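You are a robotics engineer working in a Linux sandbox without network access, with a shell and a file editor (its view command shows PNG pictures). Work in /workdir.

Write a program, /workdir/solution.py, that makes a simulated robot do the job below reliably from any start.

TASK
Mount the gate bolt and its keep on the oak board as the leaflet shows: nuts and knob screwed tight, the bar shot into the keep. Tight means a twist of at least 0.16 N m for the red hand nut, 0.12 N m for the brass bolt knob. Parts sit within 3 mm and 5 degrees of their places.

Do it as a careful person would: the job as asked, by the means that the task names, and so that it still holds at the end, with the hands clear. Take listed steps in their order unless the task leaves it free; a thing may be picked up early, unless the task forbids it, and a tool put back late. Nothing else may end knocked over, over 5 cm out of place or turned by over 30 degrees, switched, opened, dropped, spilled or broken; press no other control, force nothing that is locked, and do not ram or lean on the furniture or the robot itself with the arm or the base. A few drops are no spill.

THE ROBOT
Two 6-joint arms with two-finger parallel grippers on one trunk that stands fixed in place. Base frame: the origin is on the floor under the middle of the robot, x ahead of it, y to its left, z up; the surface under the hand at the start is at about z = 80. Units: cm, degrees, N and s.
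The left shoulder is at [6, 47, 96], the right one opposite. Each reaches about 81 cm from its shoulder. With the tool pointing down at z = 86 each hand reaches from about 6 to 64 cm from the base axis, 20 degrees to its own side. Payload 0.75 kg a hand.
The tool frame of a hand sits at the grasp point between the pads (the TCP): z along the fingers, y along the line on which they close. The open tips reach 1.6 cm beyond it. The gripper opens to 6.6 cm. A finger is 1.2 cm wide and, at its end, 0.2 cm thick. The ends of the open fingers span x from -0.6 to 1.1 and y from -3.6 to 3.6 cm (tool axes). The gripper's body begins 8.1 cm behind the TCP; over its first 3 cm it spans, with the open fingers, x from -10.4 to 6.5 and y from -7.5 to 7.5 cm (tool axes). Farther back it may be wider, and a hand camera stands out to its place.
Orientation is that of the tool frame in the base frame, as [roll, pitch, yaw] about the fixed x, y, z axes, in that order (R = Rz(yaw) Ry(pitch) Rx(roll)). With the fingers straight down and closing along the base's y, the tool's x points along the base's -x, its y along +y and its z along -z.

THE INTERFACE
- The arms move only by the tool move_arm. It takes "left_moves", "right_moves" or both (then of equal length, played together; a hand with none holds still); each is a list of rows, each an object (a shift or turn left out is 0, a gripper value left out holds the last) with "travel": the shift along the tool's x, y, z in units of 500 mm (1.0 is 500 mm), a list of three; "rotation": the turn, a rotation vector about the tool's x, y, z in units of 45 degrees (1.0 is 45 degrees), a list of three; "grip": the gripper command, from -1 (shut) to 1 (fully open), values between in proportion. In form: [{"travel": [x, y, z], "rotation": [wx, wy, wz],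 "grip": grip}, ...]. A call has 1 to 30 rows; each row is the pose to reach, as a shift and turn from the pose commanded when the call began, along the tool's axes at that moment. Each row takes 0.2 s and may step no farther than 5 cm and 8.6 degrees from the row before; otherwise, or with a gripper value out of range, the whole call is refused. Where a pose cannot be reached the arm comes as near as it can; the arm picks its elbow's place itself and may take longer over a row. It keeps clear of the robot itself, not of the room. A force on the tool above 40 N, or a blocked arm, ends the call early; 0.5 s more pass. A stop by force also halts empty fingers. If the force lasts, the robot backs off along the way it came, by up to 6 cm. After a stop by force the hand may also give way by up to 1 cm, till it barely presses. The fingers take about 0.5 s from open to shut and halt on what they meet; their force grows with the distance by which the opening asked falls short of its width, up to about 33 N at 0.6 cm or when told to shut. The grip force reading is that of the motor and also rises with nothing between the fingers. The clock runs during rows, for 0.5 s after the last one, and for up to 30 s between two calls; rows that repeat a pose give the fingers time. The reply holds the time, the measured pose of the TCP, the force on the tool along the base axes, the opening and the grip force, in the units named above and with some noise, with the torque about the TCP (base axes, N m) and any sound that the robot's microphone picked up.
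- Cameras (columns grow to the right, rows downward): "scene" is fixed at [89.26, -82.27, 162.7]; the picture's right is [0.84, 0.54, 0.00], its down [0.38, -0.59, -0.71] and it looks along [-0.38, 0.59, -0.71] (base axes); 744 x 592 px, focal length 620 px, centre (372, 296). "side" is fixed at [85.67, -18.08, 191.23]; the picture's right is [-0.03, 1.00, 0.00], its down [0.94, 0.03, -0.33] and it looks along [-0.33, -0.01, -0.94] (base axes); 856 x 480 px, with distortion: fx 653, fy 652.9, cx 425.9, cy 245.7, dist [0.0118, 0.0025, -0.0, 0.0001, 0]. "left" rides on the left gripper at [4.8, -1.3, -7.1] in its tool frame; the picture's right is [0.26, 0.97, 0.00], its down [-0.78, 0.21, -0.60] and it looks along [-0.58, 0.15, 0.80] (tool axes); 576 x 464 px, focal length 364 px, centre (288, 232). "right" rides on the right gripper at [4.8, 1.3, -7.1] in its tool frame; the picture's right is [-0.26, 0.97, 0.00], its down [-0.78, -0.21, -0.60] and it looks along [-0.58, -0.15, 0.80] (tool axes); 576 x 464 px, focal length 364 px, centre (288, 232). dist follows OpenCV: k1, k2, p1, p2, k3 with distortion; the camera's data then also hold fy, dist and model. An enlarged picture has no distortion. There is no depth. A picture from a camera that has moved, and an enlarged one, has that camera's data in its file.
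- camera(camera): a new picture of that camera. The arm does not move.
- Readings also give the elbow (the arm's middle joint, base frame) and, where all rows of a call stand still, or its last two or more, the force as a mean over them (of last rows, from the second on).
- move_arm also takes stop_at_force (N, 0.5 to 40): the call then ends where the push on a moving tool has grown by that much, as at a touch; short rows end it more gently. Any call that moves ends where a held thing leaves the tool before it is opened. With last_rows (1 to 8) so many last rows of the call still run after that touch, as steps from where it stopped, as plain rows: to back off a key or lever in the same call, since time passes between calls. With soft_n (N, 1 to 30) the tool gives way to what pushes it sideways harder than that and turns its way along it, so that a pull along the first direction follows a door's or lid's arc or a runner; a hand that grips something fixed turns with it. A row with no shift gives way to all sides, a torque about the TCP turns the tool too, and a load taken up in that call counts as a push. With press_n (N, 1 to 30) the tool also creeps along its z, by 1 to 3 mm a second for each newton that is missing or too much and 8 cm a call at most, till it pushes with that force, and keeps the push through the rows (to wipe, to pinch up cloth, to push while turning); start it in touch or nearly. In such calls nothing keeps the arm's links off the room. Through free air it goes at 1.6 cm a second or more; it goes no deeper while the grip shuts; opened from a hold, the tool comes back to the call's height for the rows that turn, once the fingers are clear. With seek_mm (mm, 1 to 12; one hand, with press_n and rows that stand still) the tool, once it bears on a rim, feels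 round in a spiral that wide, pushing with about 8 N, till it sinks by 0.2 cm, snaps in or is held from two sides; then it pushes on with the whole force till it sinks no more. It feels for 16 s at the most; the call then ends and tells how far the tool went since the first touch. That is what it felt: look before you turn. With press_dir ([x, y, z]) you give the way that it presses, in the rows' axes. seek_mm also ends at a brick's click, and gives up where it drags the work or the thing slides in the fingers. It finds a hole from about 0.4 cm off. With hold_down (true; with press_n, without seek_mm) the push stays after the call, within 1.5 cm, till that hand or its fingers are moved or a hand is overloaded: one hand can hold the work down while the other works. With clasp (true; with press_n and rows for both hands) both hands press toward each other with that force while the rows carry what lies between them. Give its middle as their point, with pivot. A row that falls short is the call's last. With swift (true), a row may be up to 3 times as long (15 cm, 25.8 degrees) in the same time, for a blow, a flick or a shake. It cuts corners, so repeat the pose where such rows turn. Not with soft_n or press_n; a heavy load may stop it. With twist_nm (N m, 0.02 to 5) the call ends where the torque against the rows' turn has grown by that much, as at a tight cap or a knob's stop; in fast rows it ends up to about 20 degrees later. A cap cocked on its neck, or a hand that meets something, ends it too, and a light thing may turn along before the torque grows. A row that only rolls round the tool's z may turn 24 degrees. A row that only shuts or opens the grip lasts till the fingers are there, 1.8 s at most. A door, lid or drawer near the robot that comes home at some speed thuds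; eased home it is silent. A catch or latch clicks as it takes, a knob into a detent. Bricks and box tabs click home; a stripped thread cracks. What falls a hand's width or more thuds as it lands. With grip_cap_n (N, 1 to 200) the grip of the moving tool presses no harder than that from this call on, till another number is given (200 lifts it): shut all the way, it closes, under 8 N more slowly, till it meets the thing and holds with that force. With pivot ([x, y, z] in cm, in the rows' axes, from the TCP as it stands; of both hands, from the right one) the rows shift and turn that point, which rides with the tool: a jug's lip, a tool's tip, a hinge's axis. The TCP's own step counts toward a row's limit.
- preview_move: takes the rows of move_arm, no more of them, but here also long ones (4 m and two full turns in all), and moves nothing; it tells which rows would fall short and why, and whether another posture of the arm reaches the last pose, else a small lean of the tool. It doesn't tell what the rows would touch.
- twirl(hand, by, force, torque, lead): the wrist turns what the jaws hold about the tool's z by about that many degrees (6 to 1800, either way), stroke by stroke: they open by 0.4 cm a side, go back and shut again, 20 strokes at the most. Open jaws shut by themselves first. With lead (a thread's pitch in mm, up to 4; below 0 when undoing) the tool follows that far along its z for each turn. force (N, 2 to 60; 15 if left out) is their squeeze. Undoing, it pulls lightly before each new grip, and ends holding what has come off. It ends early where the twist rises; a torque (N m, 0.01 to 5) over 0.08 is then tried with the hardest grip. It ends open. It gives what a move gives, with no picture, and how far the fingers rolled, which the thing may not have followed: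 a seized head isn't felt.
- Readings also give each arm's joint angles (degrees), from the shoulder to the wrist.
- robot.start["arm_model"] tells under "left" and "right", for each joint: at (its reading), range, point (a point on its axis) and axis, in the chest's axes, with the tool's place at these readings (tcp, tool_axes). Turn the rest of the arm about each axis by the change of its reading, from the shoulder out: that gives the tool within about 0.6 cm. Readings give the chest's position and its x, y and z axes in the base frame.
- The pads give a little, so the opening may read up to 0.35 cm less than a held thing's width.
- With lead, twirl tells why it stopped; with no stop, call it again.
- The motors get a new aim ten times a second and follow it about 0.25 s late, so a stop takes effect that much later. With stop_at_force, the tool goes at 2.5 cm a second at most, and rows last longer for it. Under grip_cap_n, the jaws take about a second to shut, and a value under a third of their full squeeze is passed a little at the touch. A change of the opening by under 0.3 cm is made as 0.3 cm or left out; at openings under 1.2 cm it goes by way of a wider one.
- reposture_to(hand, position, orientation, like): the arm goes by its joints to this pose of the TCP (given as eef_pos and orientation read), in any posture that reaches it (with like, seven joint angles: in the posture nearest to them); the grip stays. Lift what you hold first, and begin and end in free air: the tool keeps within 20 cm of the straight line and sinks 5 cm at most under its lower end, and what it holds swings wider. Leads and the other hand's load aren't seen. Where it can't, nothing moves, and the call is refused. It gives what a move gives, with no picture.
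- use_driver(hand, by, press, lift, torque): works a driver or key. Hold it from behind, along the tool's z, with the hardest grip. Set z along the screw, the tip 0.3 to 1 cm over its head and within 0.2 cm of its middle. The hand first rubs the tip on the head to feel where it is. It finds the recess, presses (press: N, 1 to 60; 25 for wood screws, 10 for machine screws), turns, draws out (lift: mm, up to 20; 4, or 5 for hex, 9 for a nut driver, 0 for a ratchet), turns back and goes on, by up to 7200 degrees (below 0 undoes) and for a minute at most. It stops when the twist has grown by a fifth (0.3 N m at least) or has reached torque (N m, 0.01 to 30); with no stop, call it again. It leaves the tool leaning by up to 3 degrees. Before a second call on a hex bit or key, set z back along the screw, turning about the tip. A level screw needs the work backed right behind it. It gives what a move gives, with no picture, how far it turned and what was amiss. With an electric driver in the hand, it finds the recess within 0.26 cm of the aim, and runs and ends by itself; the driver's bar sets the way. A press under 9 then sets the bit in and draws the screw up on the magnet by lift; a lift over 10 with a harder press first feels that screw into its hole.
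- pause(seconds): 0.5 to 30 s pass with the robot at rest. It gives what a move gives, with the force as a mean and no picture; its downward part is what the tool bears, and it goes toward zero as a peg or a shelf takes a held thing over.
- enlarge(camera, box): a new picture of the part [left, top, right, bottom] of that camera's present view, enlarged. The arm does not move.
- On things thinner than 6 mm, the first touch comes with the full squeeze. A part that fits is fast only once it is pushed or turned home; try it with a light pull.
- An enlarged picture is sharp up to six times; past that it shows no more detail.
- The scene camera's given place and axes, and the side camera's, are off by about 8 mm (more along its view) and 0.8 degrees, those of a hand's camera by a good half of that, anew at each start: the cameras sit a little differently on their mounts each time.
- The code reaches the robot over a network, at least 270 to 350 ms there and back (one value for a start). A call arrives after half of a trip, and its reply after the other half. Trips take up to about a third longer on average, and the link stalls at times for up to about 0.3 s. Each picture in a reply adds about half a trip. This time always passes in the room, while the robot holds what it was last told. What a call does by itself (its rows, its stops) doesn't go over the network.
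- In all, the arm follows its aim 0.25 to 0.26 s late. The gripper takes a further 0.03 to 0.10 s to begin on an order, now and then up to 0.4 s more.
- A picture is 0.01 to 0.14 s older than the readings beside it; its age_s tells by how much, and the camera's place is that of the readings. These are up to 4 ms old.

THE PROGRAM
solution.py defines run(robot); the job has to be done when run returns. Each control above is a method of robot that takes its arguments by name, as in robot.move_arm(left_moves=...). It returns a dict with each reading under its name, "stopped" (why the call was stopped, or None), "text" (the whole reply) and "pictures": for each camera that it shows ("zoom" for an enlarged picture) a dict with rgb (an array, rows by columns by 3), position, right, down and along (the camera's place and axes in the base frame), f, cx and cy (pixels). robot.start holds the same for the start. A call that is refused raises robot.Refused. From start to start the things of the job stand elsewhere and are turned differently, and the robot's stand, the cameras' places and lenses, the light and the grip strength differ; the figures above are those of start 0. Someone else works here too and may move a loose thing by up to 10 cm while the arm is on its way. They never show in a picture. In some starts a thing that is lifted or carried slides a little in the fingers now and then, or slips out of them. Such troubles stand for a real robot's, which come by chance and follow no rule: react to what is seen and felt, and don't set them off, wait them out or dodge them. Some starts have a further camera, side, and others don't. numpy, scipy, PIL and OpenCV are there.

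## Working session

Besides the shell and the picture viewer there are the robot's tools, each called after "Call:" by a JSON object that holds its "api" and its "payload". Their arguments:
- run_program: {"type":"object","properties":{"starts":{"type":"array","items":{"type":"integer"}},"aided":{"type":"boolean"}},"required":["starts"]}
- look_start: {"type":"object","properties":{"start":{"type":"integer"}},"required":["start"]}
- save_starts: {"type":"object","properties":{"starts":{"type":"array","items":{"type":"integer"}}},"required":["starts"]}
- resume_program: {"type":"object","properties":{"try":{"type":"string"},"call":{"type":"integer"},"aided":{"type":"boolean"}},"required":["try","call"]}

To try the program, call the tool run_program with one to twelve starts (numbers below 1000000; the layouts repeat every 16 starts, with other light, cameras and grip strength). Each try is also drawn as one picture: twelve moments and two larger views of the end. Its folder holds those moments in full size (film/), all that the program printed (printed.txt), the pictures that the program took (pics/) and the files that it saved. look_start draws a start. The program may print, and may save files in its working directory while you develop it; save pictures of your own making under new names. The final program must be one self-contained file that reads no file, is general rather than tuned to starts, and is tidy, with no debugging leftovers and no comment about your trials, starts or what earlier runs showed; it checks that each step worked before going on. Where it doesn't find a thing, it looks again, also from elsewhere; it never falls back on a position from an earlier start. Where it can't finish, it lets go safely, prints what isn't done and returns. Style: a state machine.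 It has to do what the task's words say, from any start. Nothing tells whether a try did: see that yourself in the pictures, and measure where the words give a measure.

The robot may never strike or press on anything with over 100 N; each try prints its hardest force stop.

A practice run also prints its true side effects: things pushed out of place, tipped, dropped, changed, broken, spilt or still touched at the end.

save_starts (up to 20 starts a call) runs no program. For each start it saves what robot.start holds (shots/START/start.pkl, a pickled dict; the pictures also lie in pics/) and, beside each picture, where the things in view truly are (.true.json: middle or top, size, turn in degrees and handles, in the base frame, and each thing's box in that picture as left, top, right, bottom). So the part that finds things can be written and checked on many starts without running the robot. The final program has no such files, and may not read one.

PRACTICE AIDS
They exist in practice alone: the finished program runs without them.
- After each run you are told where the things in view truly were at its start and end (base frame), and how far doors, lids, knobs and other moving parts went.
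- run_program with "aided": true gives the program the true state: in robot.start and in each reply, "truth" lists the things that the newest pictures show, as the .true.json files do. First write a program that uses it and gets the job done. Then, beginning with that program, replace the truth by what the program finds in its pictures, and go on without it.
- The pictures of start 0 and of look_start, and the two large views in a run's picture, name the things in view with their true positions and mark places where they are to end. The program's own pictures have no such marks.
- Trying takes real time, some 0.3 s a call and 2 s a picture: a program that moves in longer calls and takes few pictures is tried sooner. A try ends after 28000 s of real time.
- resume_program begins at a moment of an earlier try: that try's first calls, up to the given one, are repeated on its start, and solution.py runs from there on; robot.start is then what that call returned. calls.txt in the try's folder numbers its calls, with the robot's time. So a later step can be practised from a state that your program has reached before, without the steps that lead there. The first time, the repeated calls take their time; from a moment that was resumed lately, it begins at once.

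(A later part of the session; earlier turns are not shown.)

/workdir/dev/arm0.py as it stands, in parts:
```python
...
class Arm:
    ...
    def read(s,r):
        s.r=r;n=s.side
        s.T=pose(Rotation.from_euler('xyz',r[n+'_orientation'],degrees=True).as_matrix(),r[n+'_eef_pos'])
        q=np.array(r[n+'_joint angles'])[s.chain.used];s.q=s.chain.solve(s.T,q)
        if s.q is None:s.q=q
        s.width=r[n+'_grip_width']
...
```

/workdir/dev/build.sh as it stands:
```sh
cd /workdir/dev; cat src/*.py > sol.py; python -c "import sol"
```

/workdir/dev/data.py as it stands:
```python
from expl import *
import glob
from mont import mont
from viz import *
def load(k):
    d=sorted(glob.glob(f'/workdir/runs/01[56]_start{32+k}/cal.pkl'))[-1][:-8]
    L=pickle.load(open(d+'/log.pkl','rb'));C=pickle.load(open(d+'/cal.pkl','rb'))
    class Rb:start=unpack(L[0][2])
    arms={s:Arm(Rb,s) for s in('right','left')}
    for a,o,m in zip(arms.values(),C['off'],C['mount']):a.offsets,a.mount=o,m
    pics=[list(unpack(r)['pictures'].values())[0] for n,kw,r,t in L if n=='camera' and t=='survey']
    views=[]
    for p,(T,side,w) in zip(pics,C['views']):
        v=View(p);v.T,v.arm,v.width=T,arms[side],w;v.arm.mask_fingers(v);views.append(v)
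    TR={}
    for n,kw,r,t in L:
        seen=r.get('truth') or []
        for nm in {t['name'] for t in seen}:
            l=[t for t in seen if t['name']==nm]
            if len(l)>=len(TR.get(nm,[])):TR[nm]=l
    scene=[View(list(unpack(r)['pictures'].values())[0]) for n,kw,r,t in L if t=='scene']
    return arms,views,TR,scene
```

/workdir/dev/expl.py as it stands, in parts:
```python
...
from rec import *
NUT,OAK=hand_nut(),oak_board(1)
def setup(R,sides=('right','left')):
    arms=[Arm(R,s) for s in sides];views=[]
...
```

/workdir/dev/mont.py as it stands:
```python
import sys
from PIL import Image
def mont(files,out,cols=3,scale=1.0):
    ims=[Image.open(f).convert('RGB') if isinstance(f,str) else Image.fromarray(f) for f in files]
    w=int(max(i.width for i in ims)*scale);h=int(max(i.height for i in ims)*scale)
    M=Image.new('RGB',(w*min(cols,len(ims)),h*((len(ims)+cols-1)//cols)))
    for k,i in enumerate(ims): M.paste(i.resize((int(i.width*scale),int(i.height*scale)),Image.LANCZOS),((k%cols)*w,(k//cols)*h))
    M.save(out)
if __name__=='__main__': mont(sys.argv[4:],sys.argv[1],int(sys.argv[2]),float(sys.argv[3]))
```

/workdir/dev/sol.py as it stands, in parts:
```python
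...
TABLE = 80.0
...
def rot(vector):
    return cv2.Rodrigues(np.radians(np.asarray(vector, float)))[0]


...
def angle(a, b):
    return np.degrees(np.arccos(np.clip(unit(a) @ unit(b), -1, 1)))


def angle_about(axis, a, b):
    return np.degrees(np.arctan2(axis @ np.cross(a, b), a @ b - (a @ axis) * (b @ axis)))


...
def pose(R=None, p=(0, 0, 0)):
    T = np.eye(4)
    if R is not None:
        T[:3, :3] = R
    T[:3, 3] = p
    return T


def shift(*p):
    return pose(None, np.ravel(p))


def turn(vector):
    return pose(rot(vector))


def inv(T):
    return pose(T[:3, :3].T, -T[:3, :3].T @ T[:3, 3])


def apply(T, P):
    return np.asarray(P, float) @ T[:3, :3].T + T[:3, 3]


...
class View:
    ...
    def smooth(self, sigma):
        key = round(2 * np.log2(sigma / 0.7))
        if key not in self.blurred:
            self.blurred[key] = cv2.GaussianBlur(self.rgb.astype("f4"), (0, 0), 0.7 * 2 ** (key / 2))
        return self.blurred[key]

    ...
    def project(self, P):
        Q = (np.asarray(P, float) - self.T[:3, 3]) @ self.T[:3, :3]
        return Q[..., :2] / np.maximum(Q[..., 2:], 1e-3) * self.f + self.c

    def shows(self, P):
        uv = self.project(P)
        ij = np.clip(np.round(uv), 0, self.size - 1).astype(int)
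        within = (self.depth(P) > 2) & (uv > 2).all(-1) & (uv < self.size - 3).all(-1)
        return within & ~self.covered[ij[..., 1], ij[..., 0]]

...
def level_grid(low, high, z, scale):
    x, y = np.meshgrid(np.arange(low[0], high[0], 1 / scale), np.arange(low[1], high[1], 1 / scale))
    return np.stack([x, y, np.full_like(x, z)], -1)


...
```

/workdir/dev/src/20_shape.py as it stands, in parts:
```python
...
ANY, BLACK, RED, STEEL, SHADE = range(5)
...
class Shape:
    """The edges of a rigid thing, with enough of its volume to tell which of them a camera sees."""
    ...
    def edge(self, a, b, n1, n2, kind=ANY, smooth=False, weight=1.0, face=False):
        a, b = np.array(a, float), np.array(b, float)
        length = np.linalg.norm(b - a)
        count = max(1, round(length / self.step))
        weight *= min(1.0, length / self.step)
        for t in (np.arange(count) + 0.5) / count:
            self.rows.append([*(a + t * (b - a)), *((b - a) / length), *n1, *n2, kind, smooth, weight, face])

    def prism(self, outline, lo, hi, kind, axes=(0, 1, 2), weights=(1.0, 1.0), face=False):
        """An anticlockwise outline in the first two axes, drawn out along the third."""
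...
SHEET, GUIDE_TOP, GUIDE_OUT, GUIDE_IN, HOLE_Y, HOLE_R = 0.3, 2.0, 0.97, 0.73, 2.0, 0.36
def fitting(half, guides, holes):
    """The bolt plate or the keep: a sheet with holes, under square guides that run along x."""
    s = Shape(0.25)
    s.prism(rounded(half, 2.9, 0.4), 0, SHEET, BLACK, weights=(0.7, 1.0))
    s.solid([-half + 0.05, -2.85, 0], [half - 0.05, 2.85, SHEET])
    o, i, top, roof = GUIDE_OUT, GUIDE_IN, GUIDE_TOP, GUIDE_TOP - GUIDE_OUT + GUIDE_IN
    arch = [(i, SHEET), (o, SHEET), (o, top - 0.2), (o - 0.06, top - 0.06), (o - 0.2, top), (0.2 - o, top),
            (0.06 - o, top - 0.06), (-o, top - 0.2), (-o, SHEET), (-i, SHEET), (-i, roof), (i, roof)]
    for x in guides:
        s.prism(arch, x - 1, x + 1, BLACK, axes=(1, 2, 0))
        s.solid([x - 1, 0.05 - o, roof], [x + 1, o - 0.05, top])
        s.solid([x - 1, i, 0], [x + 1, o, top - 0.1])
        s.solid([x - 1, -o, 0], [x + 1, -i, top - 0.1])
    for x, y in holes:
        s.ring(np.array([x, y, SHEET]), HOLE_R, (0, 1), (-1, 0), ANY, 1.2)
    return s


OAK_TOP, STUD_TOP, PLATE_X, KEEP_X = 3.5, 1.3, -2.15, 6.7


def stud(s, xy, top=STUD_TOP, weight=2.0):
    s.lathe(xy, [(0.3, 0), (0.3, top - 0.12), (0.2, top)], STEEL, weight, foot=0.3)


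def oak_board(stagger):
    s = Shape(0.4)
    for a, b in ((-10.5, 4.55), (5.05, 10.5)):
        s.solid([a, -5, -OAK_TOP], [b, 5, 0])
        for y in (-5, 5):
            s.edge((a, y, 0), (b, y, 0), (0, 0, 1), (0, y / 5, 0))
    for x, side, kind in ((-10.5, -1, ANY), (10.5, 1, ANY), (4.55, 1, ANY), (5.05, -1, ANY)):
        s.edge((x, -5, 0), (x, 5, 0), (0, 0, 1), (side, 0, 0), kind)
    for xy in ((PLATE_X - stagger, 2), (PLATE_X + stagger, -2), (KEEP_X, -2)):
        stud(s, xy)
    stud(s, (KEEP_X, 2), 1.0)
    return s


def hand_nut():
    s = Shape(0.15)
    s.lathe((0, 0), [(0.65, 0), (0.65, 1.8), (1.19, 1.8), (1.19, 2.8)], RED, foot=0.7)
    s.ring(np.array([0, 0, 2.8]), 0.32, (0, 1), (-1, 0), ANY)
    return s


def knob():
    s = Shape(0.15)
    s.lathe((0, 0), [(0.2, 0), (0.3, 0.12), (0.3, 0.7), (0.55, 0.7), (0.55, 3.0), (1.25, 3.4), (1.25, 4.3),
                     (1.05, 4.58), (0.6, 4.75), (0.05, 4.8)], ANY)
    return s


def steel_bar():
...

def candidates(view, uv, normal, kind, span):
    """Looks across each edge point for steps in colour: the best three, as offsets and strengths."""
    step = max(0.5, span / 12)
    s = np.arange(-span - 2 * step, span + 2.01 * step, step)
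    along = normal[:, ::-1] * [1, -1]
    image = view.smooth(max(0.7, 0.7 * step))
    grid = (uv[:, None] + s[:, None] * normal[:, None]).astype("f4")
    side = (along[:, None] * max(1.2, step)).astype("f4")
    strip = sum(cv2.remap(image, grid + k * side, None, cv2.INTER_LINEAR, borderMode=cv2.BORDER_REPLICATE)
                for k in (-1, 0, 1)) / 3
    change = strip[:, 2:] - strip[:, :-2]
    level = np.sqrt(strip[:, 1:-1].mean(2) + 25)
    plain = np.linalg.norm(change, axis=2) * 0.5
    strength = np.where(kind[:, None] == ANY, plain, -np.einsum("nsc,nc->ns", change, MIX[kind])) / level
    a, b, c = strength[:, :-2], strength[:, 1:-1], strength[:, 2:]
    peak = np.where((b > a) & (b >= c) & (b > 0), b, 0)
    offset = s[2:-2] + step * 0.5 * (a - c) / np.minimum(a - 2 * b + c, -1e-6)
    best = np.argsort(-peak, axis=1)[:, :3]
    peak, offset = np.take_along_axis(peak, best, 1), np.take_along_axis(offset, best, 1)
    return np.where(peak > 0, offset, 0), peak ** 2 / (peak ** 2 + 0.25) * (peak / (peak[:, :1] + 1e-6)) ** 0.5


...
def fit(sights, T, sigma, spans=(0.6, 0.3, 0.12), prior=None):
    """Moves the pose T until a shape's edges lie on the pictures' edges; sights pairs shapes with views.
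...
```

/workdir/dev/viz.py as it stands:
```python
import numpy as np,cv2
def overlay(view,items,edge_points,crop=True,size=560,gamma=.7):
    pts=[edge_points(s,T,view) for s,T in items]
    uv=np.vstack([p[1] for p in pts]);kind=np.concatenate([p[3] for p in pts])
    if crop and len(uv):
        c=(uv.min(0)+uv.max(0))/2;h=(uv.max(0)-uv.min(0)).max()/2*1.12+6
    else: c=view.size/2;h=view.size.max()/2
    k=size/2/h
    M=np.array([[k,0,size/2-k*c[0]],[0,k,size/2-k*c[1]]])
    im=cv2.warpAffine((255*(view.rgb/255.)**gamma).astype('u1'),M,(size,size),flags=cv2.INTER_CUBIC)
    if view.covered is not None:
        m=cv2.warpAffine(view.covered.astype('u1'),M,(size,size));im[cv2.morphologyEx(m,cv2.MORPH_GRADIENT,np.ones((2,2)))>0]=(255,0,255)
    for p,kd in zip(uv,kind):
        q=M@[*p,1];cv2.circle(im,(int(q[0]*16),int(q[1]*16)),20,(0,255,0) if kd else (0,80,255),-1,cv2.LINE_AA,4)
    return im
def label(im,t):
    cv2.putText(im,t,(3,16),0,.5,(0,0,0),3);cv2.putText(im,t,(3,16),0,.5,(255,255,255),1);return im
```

View /tmp/a.png

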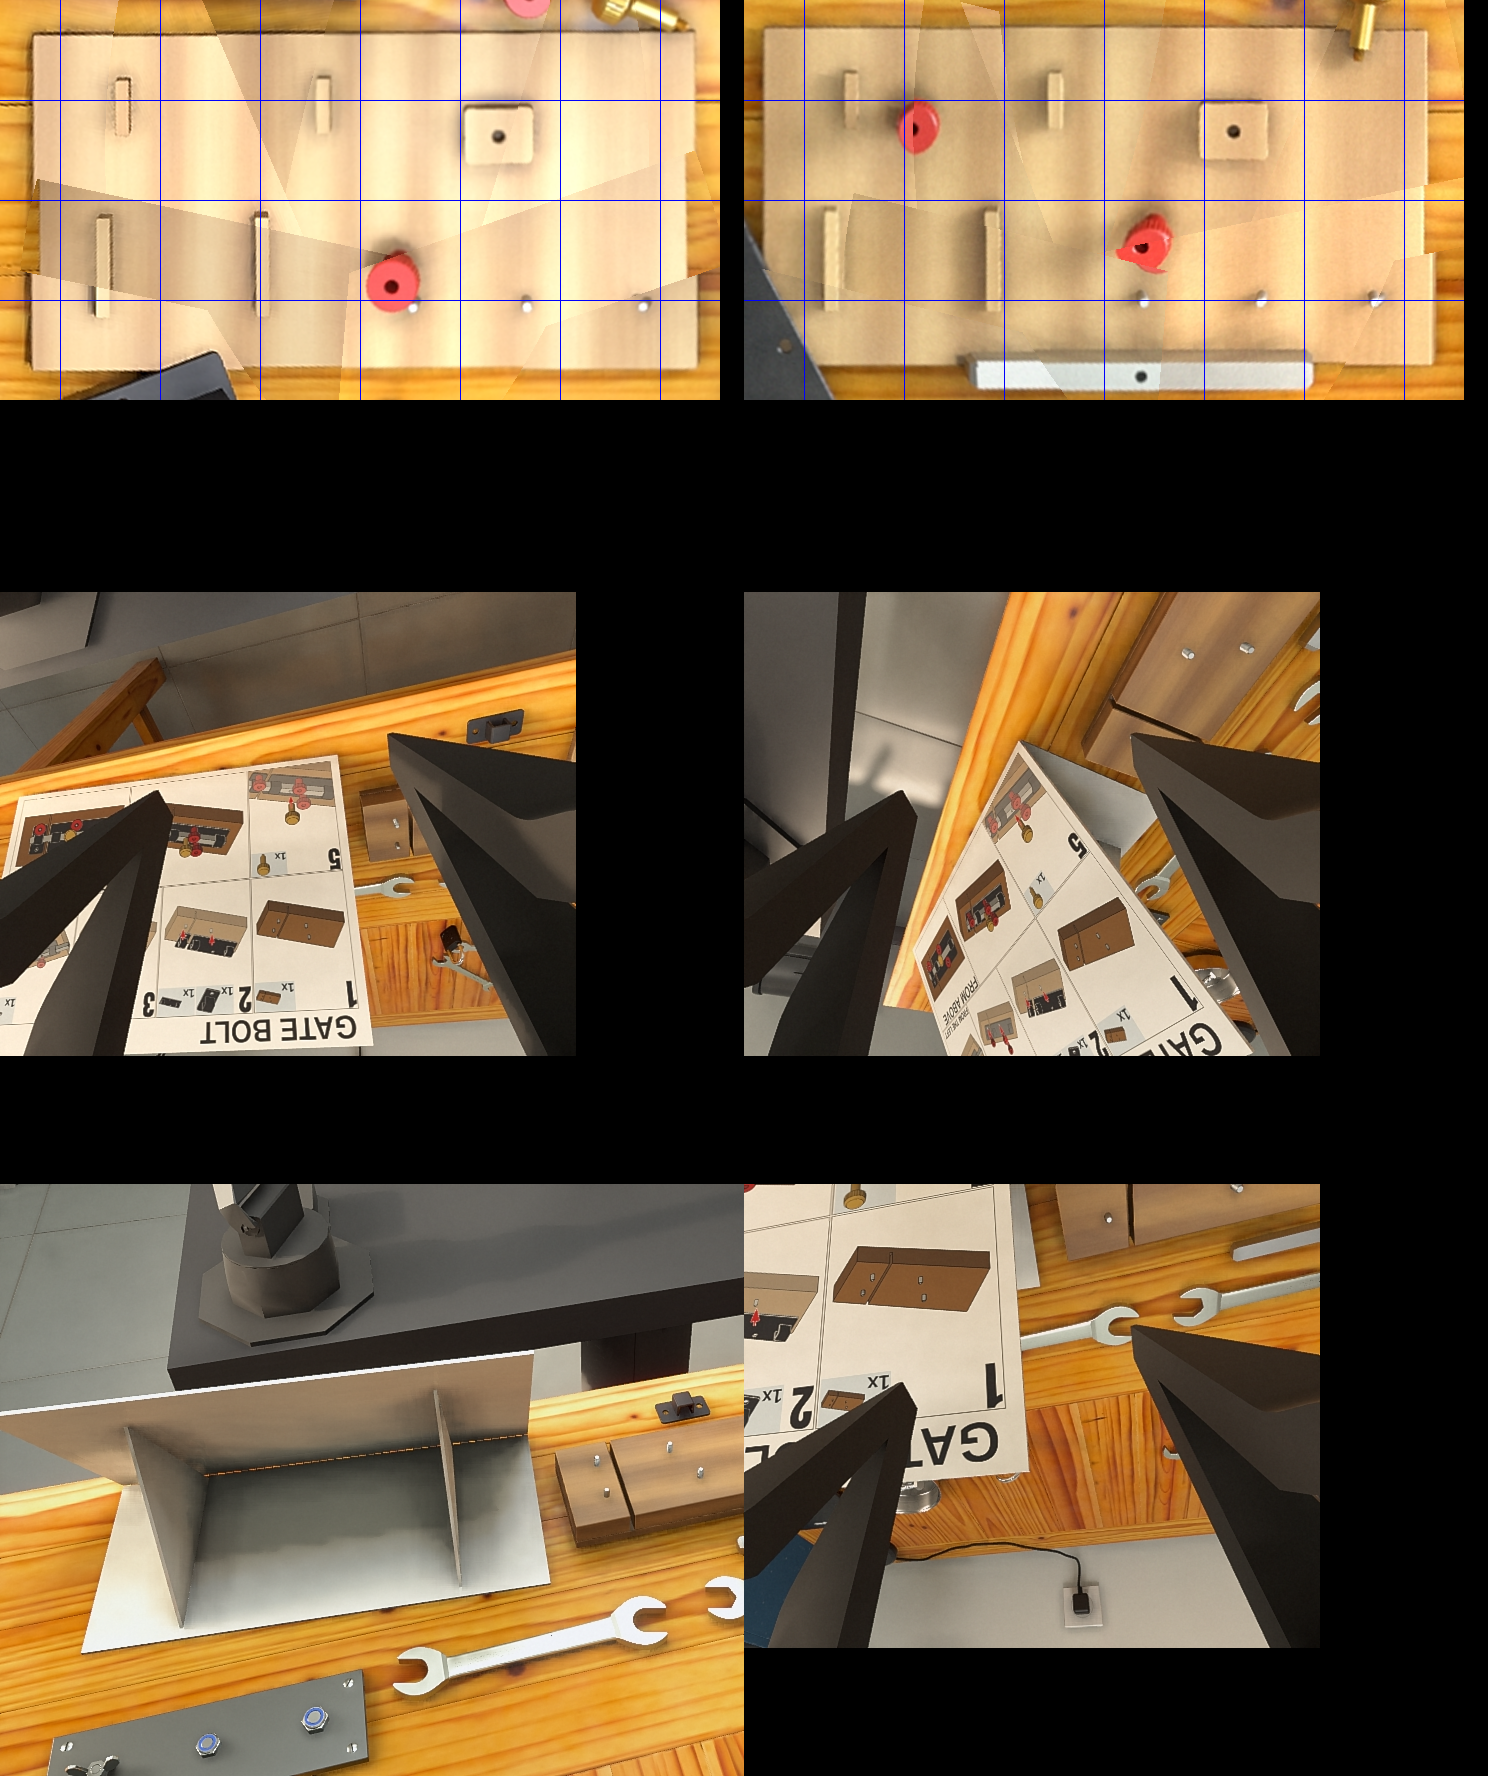

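```bash
cd /workdir && python - <<'E'
import re
p='dev/src/20_shape.py';s=open(p).read()
s=s.replace('''def candidates(view''','''def parts_board():
    s = Shape(0.6)
    s.prism([(16.5, 8.5), (-16.5, 8.5), (-16.5, -8.5), (16.5, -8.5)], -0.9, 0, ANY, weights=(0, 1.0))
    for lo, hi in TRAY_STANDS:
        s.prism([hi[:2], (lo[0], hi[1]), lo[:2], (hi[0], lo[1])], 0, hi[2], ANY, weights=(0, 2.0))
    return s


def leaflet():
    s = Shape(0.8)
    foot, top = np.array([0, -9.65, 0.1]), np.array([0, -9.65, 0]) + LEAFLET_PANEL * LEAFLET_SLOPE[:, 2]
    front = -LEAFLET_SLOPE[:, 1]
    for side in (-1, 1):
        s.edge(foot + 21 * side * X, top + 21 * side * X, front, side * X)
        s.edge((21 * side, -9.65, 0.2), (21 * side, 9.65, 0.2), Z, side * X)
    s.edge(foot - 21 * X, foot + 21 * X, front, -Z)
    s.edge(top - 21 * X, top + 21 * X, front, Y)
    return s


def candidates(view''')
s=s.replace('''OAK_TOP, STUD_TOP, PLATE_X, KEEP_X = 3.5, 1.3, -2.15, 6.7
''','''OAK_TOP, STUD_TOP, PLATE_X, KEEP_X = 3.5, 1.3, -2.15, 6.7
STUDS = [(PLATE_X - 1, 2), (PLATE_X + 1, -2), (KEEP_X, -2)]
TRAY_STANDS = [((x - a, y - b, 0), (x + a, y + b, 0.85)) for x, y, a, b in (
    (-12, -4.8, 0.35, 1.5), (-2, -4.8, 0.35, 1.5), (-13, 3.1, 0.35, 2.6), (-5, 3.1, 0.35, 2.6), (6.9, -3.3, 1.7, 1.5),
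    (2.5, 5, 0.25, 0.25), (8.25, 5, 0.25, 0.25), (14, 5, 0.25, 0.25))]
LEAFLET_PANEL, LEAFLET_SLOPE = 30.0, rot(-28 * X)
''')
s=s.replace("def oak_board(stagger):","def oak_board():").replace("for xy in ((PLATE_X - stagger, 2), (PLATE_X + stagger, -2), (KEEP_X, -2)):","for xy in STUDS:")
open(p,'w').write(s)
p='dev/expl.py';s=open(p).read();s=s.replace("NUT,OAK=hand_nut(),oak_board(1)\n","");open(p,'w').write(s)
E
cat > dev/src/50_find.py <<'E'


# ---------------------------------------------------------------- finding things

def box(lo, hi, T=np.eye(4)):
    """A box as the pose of its middle and its half sizes."""
    return T @ shift(np.add(lo, hi) / 2), np.subtract(hi, lo) / 2


def rod(radius, lo, hi):
    return box((-radius, -radius, lo), (radius, radius, hi))


def corners(boxes, T=np.eye(4)):
    signs = np.array(list(itertools.product((-1, 1), repeat=3)))
    return np.vstack([apply(T @ middle, signs * half) for middle, half in boxes])


def fitting_boxes(half, guides):
    return [box((-half, -2.9, 0), (half, 2.9, SHEET))] + [
        box((x - 1, -GUIDE_OUT, 0), (x + 1, GUIDE_OUT, GUIDE_TOP)) for x in guides]


class Kind:
    """What a thing looks like: its edges, its bulk, its colour and the poses in which it rests on a level."""

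    def __init__(self, name, shape, boxes, colour, rests, yaws, scale, sigma):
        self.name, self.shape, self.boxes, self.colour = name, shape, boxes, colour
        self.rests, self.yaws, self.scale, self.sigma = rests, yaws, scale, np.array(sigma, float)


UPRIGHT = [np.eye(4)]
OAK = Kind("oak board", oak_board(), [box((-10.5, -5, -OAK_TOP), (10.5, 5, 0))], "pale",
           [shift(0, 0, OAK_TOP), shift(0, 0, OAK_TOP) @ turn(180 * Z)], range(0, 180, 4), 3, (1, 1, 0.3, 1, 1, 3))
TRAY = Kind("parts board", parts_board(), [box((-16.5, -8.5, -0.9), (16.5, 8.5, 0))], "pale",
            [shift(0, 0, 0.9), shift(0, 0, 0.9) @ turn(180 * Z)], range(0, 180, 3), 2, (1, 1, 0.1, 0.3, 0.3, 3))
PLATE = Kind("bolt plate", fitting(6.5, (-5, 5), ((-1, 2), (1, -2))), fitting_boxes(6.5, (-5, 5)), "black",
             [shift(0, 0, 1.1)], range(0, 180, 6), 4, (1, 1, 1, 9, 9, 4))
KEEP = Kind("keep", fitting(1.5, (0,), ((0, 2), (0, -2))), fitting_boxes(1.5, (0,)), "black",
            [shift(0, 0, 0.6)], range(0, 180, 10), 5, (1, 1, 1, 12, 12, 6))
BAR = Kind("bar", steel_bar(), [box((-8.5, -0.65, -0.65), (8.5, 0.65, 0.65))], "bright",
           [shift(0, 0, 1.4)], range(0, 180, 3), 5, (1, 1, 1, 3, 6, 3))
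NUT = Kind("nut", hand_nut(), [rod(0.65, 0, 1.8), rod(1.19, 1.8, 2.8)], "red",
           [shift(0, 0, 0.4), shift(0, 0, 3.2) @ turn(180 * X)]
           + [turn(yaw * Z) @ shift(-1.7, 0, 1.0) @ turn(73 * Y) for yaw in range(0, 360, 45)], [0], 5,
           (1, 1, 1, 6, 6, 0.01))
KNOB = Kind("knob", knob(), [rod(0.3, 0, 0.7), rod(0.55, 0.7, 3.2), rod(1.25, 3.2, 4.65)], None,
            [shift(-3, 0, 1.4) @ turn(90 * Y)], range(0, 360, 10), 8, (0.6, 1, 1, 6, 8, 0.01))
LEAFLET = Kind("leaflet", leaflet(), [box((-21, -9.65, 0), (21, 9.65, 0.3)), box(
    (-21, 0, 0), (21, 0.4, LEAFLET_PANEL), pose(LEAFLET_SLOPE, (0, -9.65, 0)))], "bright",
    UPRIGHT, range(0, 360, 6), 1, (2, 2, 0.1, 0.2, 0.2, 3))


def ramp(x, low, high):
    return np.clip((x - low) / (high - low), 0, 1)


def colour_map(view, colour):
    """How well each pixel of a picture matches a named colour; light is judged against the wood in it."""
    R, G, B = np.moveaxis(view.smooth(0.7), 2, 0)
    warm, red = (R - B) / (R + B + 20), ramp((R - G) / (R + G + 20), 0.22, 0.32) * ramp(B / (G + 1), 0.6, 0.8)
    light = G / np.median(np.r_[G[warm > 0.25], 150])
    grey = ramp(np.abs(warm), 0.2, 0.1)
    return {"black": grey * ramp(light, 0.9, 0.7), "bright": grey * ramp(light, 0.55, 0.8), "red": red,
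            "pale": ramp(warm, 0.12, 0.18) * ramp(warm, 0.4, 0.32),
            "table": ramp(warm, 0.3, 0.38) * (1 - red)}[colour].astype("f4")


def edge_field(image):
    """Edges as vectors of twice their angle, so that it doesn't count which side is the brighter one."""
    g = cv2.Sobel(image, -1, 1, 0) + 1j * cv2.Sobel(image, -1, 0, 1)
    return (g * g).reshape(*image.shape[:2], -1).sum(2)


def plan_view(views, colour, grid):
    """The colour and the edges of all pictures on one grid; steep, near pictures count most."""
    total, shade, edges = np.full(grid.shape[:2], 1e-3), 0, 0
    for view in views:
        uv = np.clip(view.project(grid), -5, 5000).astype("f4")
        height = view.T[2, 3] - grid[0, 0, 2]
        weight = view.shows(grid) * (height / np.linalg.norm(grid - view.T[:3, 3], axis=2)) ** 8 * (30 / height) ** 2
        weight = weight * cv2.erode((weight > 0).astype("u1"), np.ones((3, 3)))
        field = edge_field(np.log(cv2.remap(view.smooth(0.7), uv, None, cv2.INTER_LINEAR) + 60))
        total, edges = total + weight, edges + weight * field / (np.abs(field) + 0.6)
        if colour:
            shade = shade + weight * cv2.remap(colour_map(view, colour), uv, None, cv2.INTER_LINEAR)
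    return (shade / total).astype("f4"), edges / total


BENCH = (14, -50), (70, 54)


def likely_places(kind, views, count, taken=()):
    """Where the outline of a thing matches the view from above best: poses on the table, best first."""
    rest, scale = kind.rests[0], kind.scale
    level = TABLE + apply(rest, kind.boxes[-1][0][:3, 3])[2] + (kind.boxes[0][1][2] if len(kind.boxes) == 1 else 0)
    grid = level_grid(*BENCH, level, scale)
    shade, edges = plan_view(views, kind.colour, grid)
    half = int((np.linalg.norm(corners(kind.boxes, rest)[:, :2], axis=1).max() + 1.5) * scale)
    scores = []
    for yaw in kind.yaws:
        body = np.zeros((2 * half + 1,) * 2, "u1")
        for part in kind.boxes:
            outline = corners([part], turn(yaw * Z) @ rest)[:, :2] * scale + half
            cv2.fillConvexPoly(body, cv2.convexHull((16 * outline).astype("i4")), 255, cv2.LINE_AA, 4)
        body = cv2.erode(body, np.ones((2, 2))).astype("f4") / 255
        rim = cv2.dilate(body, np.ones((2 * max(2, scale) + 1,) * 2)) - body
        outline = edge_field(cv2.GaussianBlur(body, (0, 0), 0.6))
        outline /= np.abs(outline).sum()
        scores.append(cv2.filter2D(shade, -1, body / body.sum() - 0.7 * rim / rim.sum()) + sum(
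            cv2.filter2D(part(edges).astype("f4"), -1, part(outline)) for part in (np.real, np.imag)))
    score, best = np.max(scores, 0), np.argmax(scores, 0)
    for middle, size in taken:
        score[(np.abs(apply(inv(middle), grid))[..., :2] < size[:2] + 0.2).all(-1)] = -1
    places = []
    for _ in range(count):
        at = np.unravel_index(score.argmax(), score.shape)
        places.append((pose(rot(kind.yaws[best[at]] * Z), (*grid[at][:2], TABLE)), score[at]))
        score[np.linalg.norm(grid - grid[at], axis=2) < 2.0] = -1
    return places


def best_views(kind, T, views, count=4):
    """The pictures that show most of a thing, and show it largest."""
    P = corners(kind.boxes, T)
    worth = [view.shows(P).mean() ** 3 * view.f / np.linalg.norm(P.mean(0) - view.T[:3, 3]) ** 2 for view in views]
    return [views[i] for i in np.argsort(worth)[::-1][:count] if worth[i] > 0.2 * max(worth)]


def examine(kind, T, views):
    """Fits a thing to several pictures; how much of it they show is judged in each by itself."""
    sights = [(kind.shape, view) for view in best_views(kind, T, views)]
    T, _, _ = fit(sights, T, kind.sigma, (1.0, 0.7, 0.5, 0.35, 0.25))
    shares = [fit([sight], T, np.minimum(kind.sigma, [0.2] * 3 + [1] * 3), (0.3, 0.2))[1] for sight in sights]
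    return T, np.mean(shares or [0])
E
bash dev/build.sh; cat > /tmp/d.py <<'E'
import sys;sys.path.insert(0,'/workdir/dev')
from data import *
import time
NAMES=dict(OAK='oak sample board',TRAY='gate bolt parts board',PLATE='bolt plate',KEEP='bolt keep',BAR='square steel bar',NUT='red hand nut',KNOB='brass bolt knob')
for k in map(int,sys.argv[2:]):
    arms,views,TR,scene=load(k)
    for n in sys.argv[1].split(','):
        K=globals()[n];t0=time.time();o=[]
        for P,s in likely_places(K,views,5 if n=='NUT' else 3):
            T,sh=max((examine(K,P@r,views) for r in K.rests[:2]),key=lambda f:f[1])
            c=apply(T,corners(K.boxes).mean(0)*0+(corners(K.boxes).min(0)+corners(K.boxes).max(0))/2)
            t=min(TR[NAMES[n]],key=lambda t:np.linalg.norm(t['centre']-c));d=c-t['centre']
            if n in('OAK','TRAY'):d[2]+=.65 if n=='OAK' else .45
            o.append(f"{s:.2f}/{sh:.2f}"+(f"*{d}t{angle(T[:3,2],Z):.0f}:{t['tilt']}" if np.linalg.norm(d)<1.5 else ''))
        print(k,n,f'{time.time()-t0:.1f}s',' '.join(o))
E
(python /tmp/d.py OAK,TRAY,PLATE,KEEP,BAR,NUT,KNOB 0 2 > /tmp/o1 & python /tmp/d.py OAK,TRAY,PLATE,KEEP,BAR,NUT,KNOB 9 14 >/tmp/o2; wait); cat /tmp/o1 /tmp/o2
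```

```text
0 OAK 1.7s 1.56/0.73*[ 0.61  0.38 -0.08]t1:0 1.09/0.36 1.08/0.43
0 TRAY 0.9s 1.48/0.58*[ 0.38  0.52 -0.22]t0:0 1.05/0.31 1.02/0.36
0 PLATE 1.3s 1.68/0.83*[ 0.35  0.48 -0.06]t2:0 1.12/0.43 1.07/0.56
0 KEEP 1.3s 1.51/0.80*[ 0.39  0.42 -0.19]t1:0 1.22/0.56 1.20/0.52
0 BAR 1.9s 1.54/0.74*[ 0.58  0.69 -0.16]t22:0 1.35/0.56*[ 1.05 -0.9  -0.17]t22:0 1.30/0.60
0 NUT 1.0s 1.15/0.90*[ 0.58  0.43 -0.19]t1:0 1.15/0.90*[ 0.36  0.49 -0.24]t3:0 1.08/0.90*[ 0.6   0.63 -0.33]t4:0 0.42/0.21 0.40/0.15
0 KNOB 3.2s 0.34/0.51*[ 0.41  0.58 -0.18]t82:90 0.31/0.40 0.31/0.42
2 OAK 1.4s 1.49/0.70*[-0.38 -0.25 -0.01]t1:0 1.06/0.36 1.03/0.33
2 TRAY 0.7s 1.40/0.70*[-0.27 -0.03 -0.07]t1:0 1.02/0.35 0.97/0.34
2 PLATE 1.3s 1.29/0.84*[ 0.07 -0.03 -0.11]t9:9 1.04/0.48*[-1.21 -0.08  0.04]t8:9 0.81/0.53*[ 0.88 -0.07 -0.03]t6:9
2 KEEP 1.2s 1.34/0.83*[-0.1  -0.04 -0.29]t1:0 1.19/0.51 0.94/0.60
2 BAR 1.8s 1.53/0.79*[ 0.    0.12 -0.12]t2:90 1.34/0.59 1.32/0.72*[ 0.11  1.37 -0.28]t5:90
2 NUT 1.2s 1.05/0.91*[-0.09 -0.1  -0.18]t1:0 1.02/0.90*[ 0.01  0.09 -0.02]t2:0 0.91/0.90*[-0.17  0.08 -0.18]t1:0 0.35/0.17 0.35/0.21
2 KNOB 3.6s 0.33/0.46 0.31/0.62*[-0.21  0.12 -0.22]t85:90 0.28/0.39
9 OAK 1.7s 1.58/0.72*[0.85 0.43 0.08]t1:0 1.11/0.35 1.07/0.31*[ 0.87 -1.22  0.09]t0:0
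9 TRAY 0.7s 1.41/0.66*[ 0.51  0.76 -0.16]t1:0 1.07/0.39 1.05/0.30
9 PLATE 1.3s 1.34/0.78*[ 0.41  0.99 -0.17]t5:5 1.01/0.31 0.93/0.32
9 KEEP 1.3s 1.28/0.82*[ 0.7   0.45 -0.06]t16:15 1.15/0.47 1.03/0.29
9 BAR 1.9s 1.65/0.87 1.42/0.76 1.40/0.65
9 NUT 1.0s 1.11/0.88*[ 0.85  0.64 -0.32]t7:0 1.10/0.86*[ 0.64  0.62 -0.34]t5:0 1.06/0.88*[ 1.    0.87 -0.09]t4:0 0.42/0.19 0.36/0.13
9 KNOB 3.2s 0.33/0.57*[ 0.79  0.64 -0.81]t91:94 0.31/0.29 0.30/0.43
14 OAK 1.4s 1.46/0.70*[0.11 0.29 0.17]t1:0 1.06/0.33 1.03/0.41
14 TRAY 0.7s 1.48/0.60*[0.01 0.48 0.13]t2:0 1.15/0.36*[-0.06  1.07  0.23]t2:0 1.14/0.37
14 PLATE 1.2s 1.31/0.78*[ 0.05  0.82 -0.17]t9:8 0.92/0.45 0.90/0.36
14 KEEP 1.2s 1.12/0.78*[ 0.44  0.41 -0.27]t10:10 1.03/0.56 0.99/0.45
14 BAR 1.9s 1.58/0.80*[ 0.24  0.4  -0.09]t0:0 1.37/0.63 1.37/0.64
14 NUT 1.0s 1.19/0.88*[ 0.16  0.68 -0.3 ]t4:0 1.12/0.87*[ 0.41  0.59 -0.15]t6:0 1.07/0.85*[ 0.43  0.44 -0.53]t4:0 0.39/0.20 0.37/0.20
14 KNOB 3.5s 0.37/0.36 0.32/0.62*[ 0.22  0.32 -0.35]t90:94 0.30/0.41
```

```bash
cd /workdir && cat > /tmp/k.py <<'E'
import sys;sys.path.insert(0,'/workdir/dev')
from data import *
import sol
base=sol.colour_map
def cm(view,colour):
    if colour!='brass':return base(view,colour)
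    R, G, B = np.moveaxis(view.smooth(0.7), 2, 0)
    warm=(R-B)/(R+B+20)
    busy=np.sqrt(np.abs(edge_field(np.log(G+40))))
    hue=np.log(G+10)-.75*np.log(R+10)-.25*np.log(B+10)
    ok=cv2.erode(ramp(warm,.12,.22)*ramp(G/R,.55,.65),np.ones((3,3)))
    hue=hue-cv2.blur(hue*ok,(41,41))/(cv2.blur(ok,(41,41))+.01)
    return (ok*(A*ramp(busy,.2,.9)+H*ramp(hue,.0,.08))).astype('f4')
sol.colour_map=cm;KNOB.colour='brass';KNOB.scale=6
ims=[]
for k in map(int,sys.argv[2:]):
    arms,views,TR,scene=load(k);o=[]
    for A,H in((1,0),(0,1),(.6,.5)):
        c=np.array(TR['brass bolt knob'][0]['centre']);l=likely_places(KNOB,views,4)
        good=[s for P,s in l if np.linalg.norm(P[:2,3]-c[:2])<2];bad=[s for P,s in l if np.linalg.norm(P[:2,3]-c[:2])>3.5]
        o.append(f'{max(good+[0]):.2f}/{max(bad+[0]):.2f}')
    print(k,*o)
    ims.append((np.clip(plan_view(views,'brass',level_grid(*BENCH,81.3,5))[0],0,1)*255).astype('u1'))
mont(ims,sys.argv[1],8,.8)
E
(python /tmp/k.py /tmp/a.png 0 1 2 3 4 5 6 7 > /tmp/o1 & python /tmp/k.py /tmp/b.png 8 9 10 11 12 13 14 15 >/tmp/o2; wait); cat /tmp/o1 /tmp/o2
```

```text
0 0.63/0.54 0.00/0.64 0.56/0.59
1 0.67/0.44 0.61/0.49 0.67/0.42
2 0.53/0.48 0.00/0.60 0.50/0.47
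3 0.78/0.47 0.71/0.54 0.79/0.47
4 0.74/0.57 0.66/0.65 0.73/0.51
5 0.70/0.48 0.00/0.63 0.65/0.51
6 0.61/0.43 0.56/0.59 0.62/0.41
7 0.77/0.52 0.68/0.57 0.75/0.53
8 0.61/0.53 0.62/0.62 0.64/0.52
9 0.66/0.48 0.53/0.50 0.62/0.47
10 0.71/0.43 0.60/0.45 0.69/0.43
11 0.74/0.51 0.00/0.84 0.71/0.59
12 0.66/0.46 0.64/0.58 0.67/0.46
13 0.84/0.49 0.79/0.56 0.86/0.48
14 0.67/0.43 0.69/0.55 0.71/0.44
15 0.76/0.52 0.65/0.63 0.74/0.54
```

View /tmp/a.png

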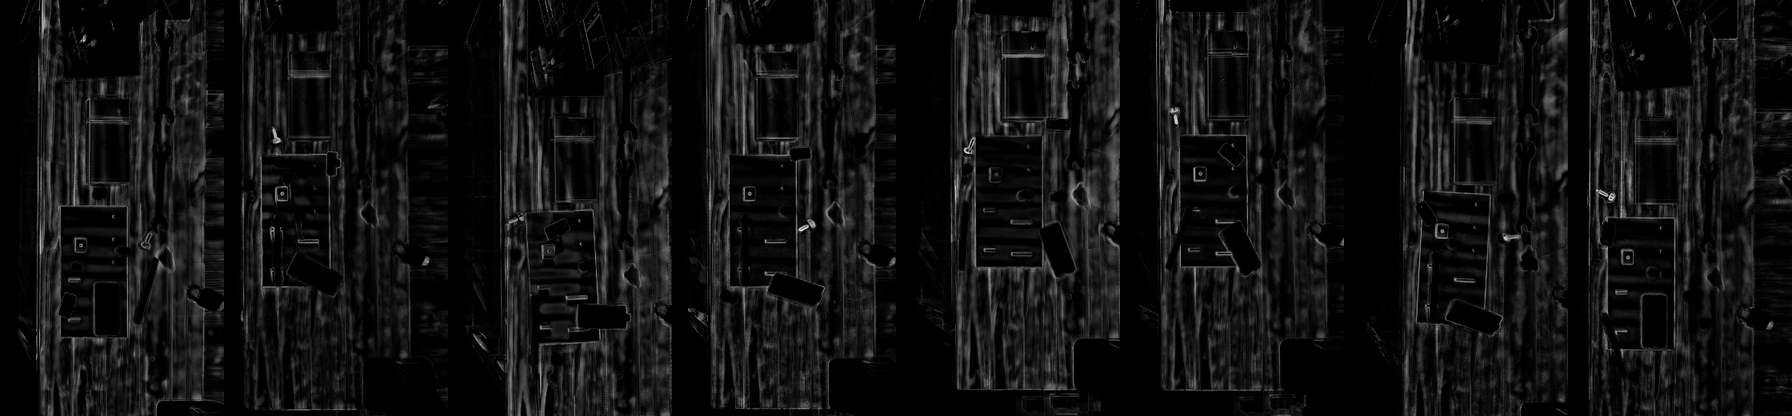

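```bash
cd /workdir && python - <<'E'
p='dev/src/50_find.py';s=open(p).read()
s=s.replace('''    grey = ramp(np.abs(warm), 0.2, 0.1)
''','''    grey = ramp(np.abs(warm), 0.2, 0.1)
    if colour == "brass":  # as warm as the wood, but full of glints and shades
        golden = cv2.erode(ramp(warm, 0.12, 0.22) * ramp(G / (R + 1), 0.55, 0.65), np.ones((3, 3)))
        return (golden * ramp(np.sqrt(np.abs(edge_field(np.log(G + 40)))), 0.2, 0.9)).astype("f4")
''')
s=s.replace('rod(1.25, 3.2, 4.65)], None,','rod(1.25, 3.2, 4.65)], "brass",').replace("range(0, 360, 10), 8,","range(0, 360, 10), 6,")
s=s.replace('''        if colour:
            shade = shade''','''        shade = shade''')
s=s.replace('''[box((-21, -9.65, 0), (21, 9.65, 0.3)), box(
    (-21, 0, 0), (21, 0.4, LEAFLET_PANEL), pose(LEAFLET_SLOPE, (0, -9.65, 0)))], "bright",
    UPRIGHT, range(0, 360, 6), 1, (2, 2, 0.1, 0.2, 0.2, 3))''','''[box((-21, 0, 0), (21, 0.4, LEAFLET_PANEL), pose(LEAFLET_SLOPE, (0, -9.65, 0))),
                                     box((-21, -9.65, 0), (21, 9.65, 0.3))], "bright",
               UPRIGHT, range(-120, -59, 4), 1.5, (3, 3, 0.1, 0.2, 0.2, 4))''')
s=s.replace("grid = level_grid(*BENCH, level, scale)","grid = level_grid(*((14, -90), (75, 90)) if kind is LEAFLET else BENCH, level, scale)")
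s=s.replace("np.ones((2 * max(2, scale) + 1,) * 2)","np.ones((2 * int(max(2, scale)) + 1,) * 2)")
s=s.replace('''    T, _, _ = fit(sights, T, kind.sigma, (1.0, 0.7, 0.5, 0.35, 0.25))''','''    T, _, _ = fit(sights, T, kind.sigma, np.array([1.0, 0.7, 0.5, 0.35, 0.25]) * kind.sigma[1])''')
s=s.replace('''    P = corners(kind.boxes, T)
    worth = [view.shows(P).mean() ** 3 *''','''    P = corners(kind.boxes, T)
    worth = [view.shows(P).mean() ** 2 *''')
open(p,'w').write(s)
E
bash dev/build.sh; cat > /tmp/l.py <<'E'
import sys;sys.path.insert(0,'/workdir/dev')
from data import *
ims=[]
for k in map(int,sys.argv[2:]):
    arms,views,TR,scene=load(k);K=LEAFLET;o=[]
    l=[(examine(K,P,views),s,P) for P,s in likely_places(K,views,4)]
    for (T,sh),s,P in l:o.append(f'{s:.2f}/{sh:.2f} {P[:2,3].round()}->{T[:2,3].round(1)} {angle_about(Z,X,T[:3,0]):.0f}')
    print(k,[(t['centre'][:2],t['yaw']) for t in TR.get('gate bolt leaflet',[])],' | '.join(o[:3]))
    T=max(l,key=lambda f:f[0][1])[0][0]
    ims+=[overlay(v,[(K.shape,T)],edge_points,False,400) for v in best_views(K,T,views)[:1]]
mont(ims,sys.argv[1],4,1)
E
(python /tmp/l.py /tmp/a.png 0 1 2 3 4 5 6 7 > /tmp/o1 & python /tmp/l.py /tmp/b.png 8 9 10 11 12 13 14 15 >/tmp/o2; wait); cat /tmp/o1 /tmp/o2
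```

```text
0 [([37.7, -52.7], -93.0)] 1.03/0.85 [ 39. -53.]->[ 38.8 -52.3] -93 | 0.84/0.86 [ 39. -49.]->[ 38.8 -52.3] -93 | 0.83/0.85 [ 39. -51.]->[ 38.8 -52.3] -93
1 [([32.4, -63.2], -93.0)] 0.80/0.75 [ 32. -64.]->[ 32.1 -63.8] -93 | 0.70/0.29 [ 33. -59.]->[ 32.4 -60.6] -93 | 0.66/0.18 [ 33. -53.]->[ 33.3 -52.6] -98
2 [([44.3, -47.1], -90.0)] 0.84/0.82 [ 43. -48.]->[ 43.7 -47.4] -91 | 0.68/0.49 [ 43. -44.]->[ 43.7 -41.9] -90 | 0.67/0.82 [ 43. -46.]->[ 43.7 -47.4] -91
3 [([40.1, -60.4], -91.0)] 1.00/0.86 [ 39. -61.]->[ 39.5 -60.9] -92 | 0.88/0.86 [ 39. -59.]->[ 39.5 -60.8] -92 | 0.81/0.13 [ 14. -15.]->[ 14.2 -14.1] -87
4 [] 0.86/0.65 [ 45. -69.]->[ 44.7 -68.3] -87 | 0.74/0.33 [ 47. -68.]->[ 47. -68.] -82 | 0.72/0.80 [ 45. -65.]->[ 44.7 -68.2] -87
5 [] 0.94/0.16 [ 14. -37.]->[ 16.7 -35.4] -83 | 0.93/0.15 [ 14. -21.]->[ 15.4 -20.9] -84 | 0.92/0.24 [ 14. -15.]->[ 14.2 -14.1] -87
6 [([43.7, -56.3], -87.0)] 0.97/0.82 [ 44. -57.]->[ 44.6 -55.9] -86 | 0.82/0.82 [ 44. -55.]->[ 44.6 -55.9] -86 | 0.80/0.83 [ 46. -56.]->[ 44.6 -55.9] -86
7 [([33.5, -49.6], -95.0)] 0.94/0.75 [ 34. -49.]->[ 34.3 -49.1] -95 | 0.82/0.78 [ 32. -49.]->[ 34.3 -49.2] -95 | 0.79/0.79 [ 34. -47.]->[ 34.3 -49.2] -95
8 [] 0.79/0.85 [ 49. -65.]->[ 49.3 -64.5] -91 | 0.69/0.51 [ 49. -59.]->[ 49.5 -58.9] -91 | 0.64/0.85 [ 49. -63.]->[ 49.3 -64.5] -91
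9 [([33.6, -55.9], -93.0)] 0.83/0.76 [ 35. -56.]->[ 35.  -55.6] -92 | 0.74/0.68 [ 37. -55.]->[ 35.  -55.6] -92 | 0.70/0.32 [ 35. -48.]->[ 35.8 -46.3] -96
10 [([32.7, -52.5], -94.0)] 0.90/0.68 [ 33. -53.]->[ 33.5 -52.9] -94 | 0.77/0.30 [ 33. -49.]->[ 33.7 -48.7] -97 | 0.74/0.68 [ 31. -53.]->[ 33.5 -52.9] -94
11 [] 0.98/0.87 [ 39. -64.]->[ 38.6 -63.5] -92 | 0.82/0.87 [ 41. -63.]->[ 38.6 -63.5] -92 | 0.80/0.87 [ 39. -62.]->[ 38.6 -63.5] -92
12 [([42.1, -44.0], -94.0)] 0.81/0.85 [ 43. -45.]->[ 42.5 -44.2] -94 | 0.67/0.85 [ 42. -47.]->[ 42.5 -44.2] -94 | 0.65/0.43 [ 41. -45.]->[ 40.9 -44.4] -88
13 [] 0.81/0.70 [ 45. -69.]->[ 45.2 -68.6] -91 | 0.68/0.36 [ 45. -59.]->[ 45.8 -58.6] -94 | 0.66/0.70 [ 45. -65.]->[ 45.2 -68.6] -91
14 [] 0.78/0.07 [ 19. -31.]->[ 15.4 -30.9] -102 | 0.77/0.14 [ 19. -33.]->[ 17.8 -32.1] -89 | 0.76/0.24 [ 19. -35.]->[ 15.3 -34. ] -97
15 [([37.2, -57.1], -90.0)] 0.96/0.71 [ 37. -58.]->[ 37.5 -57.4] -90 | 0.88/0.39 [ 14. -35.]->[ 13.1 -36.1] -86 | 0.86/0.20 [ 14. -33.]->[ 12.9 -33.6] -87
```

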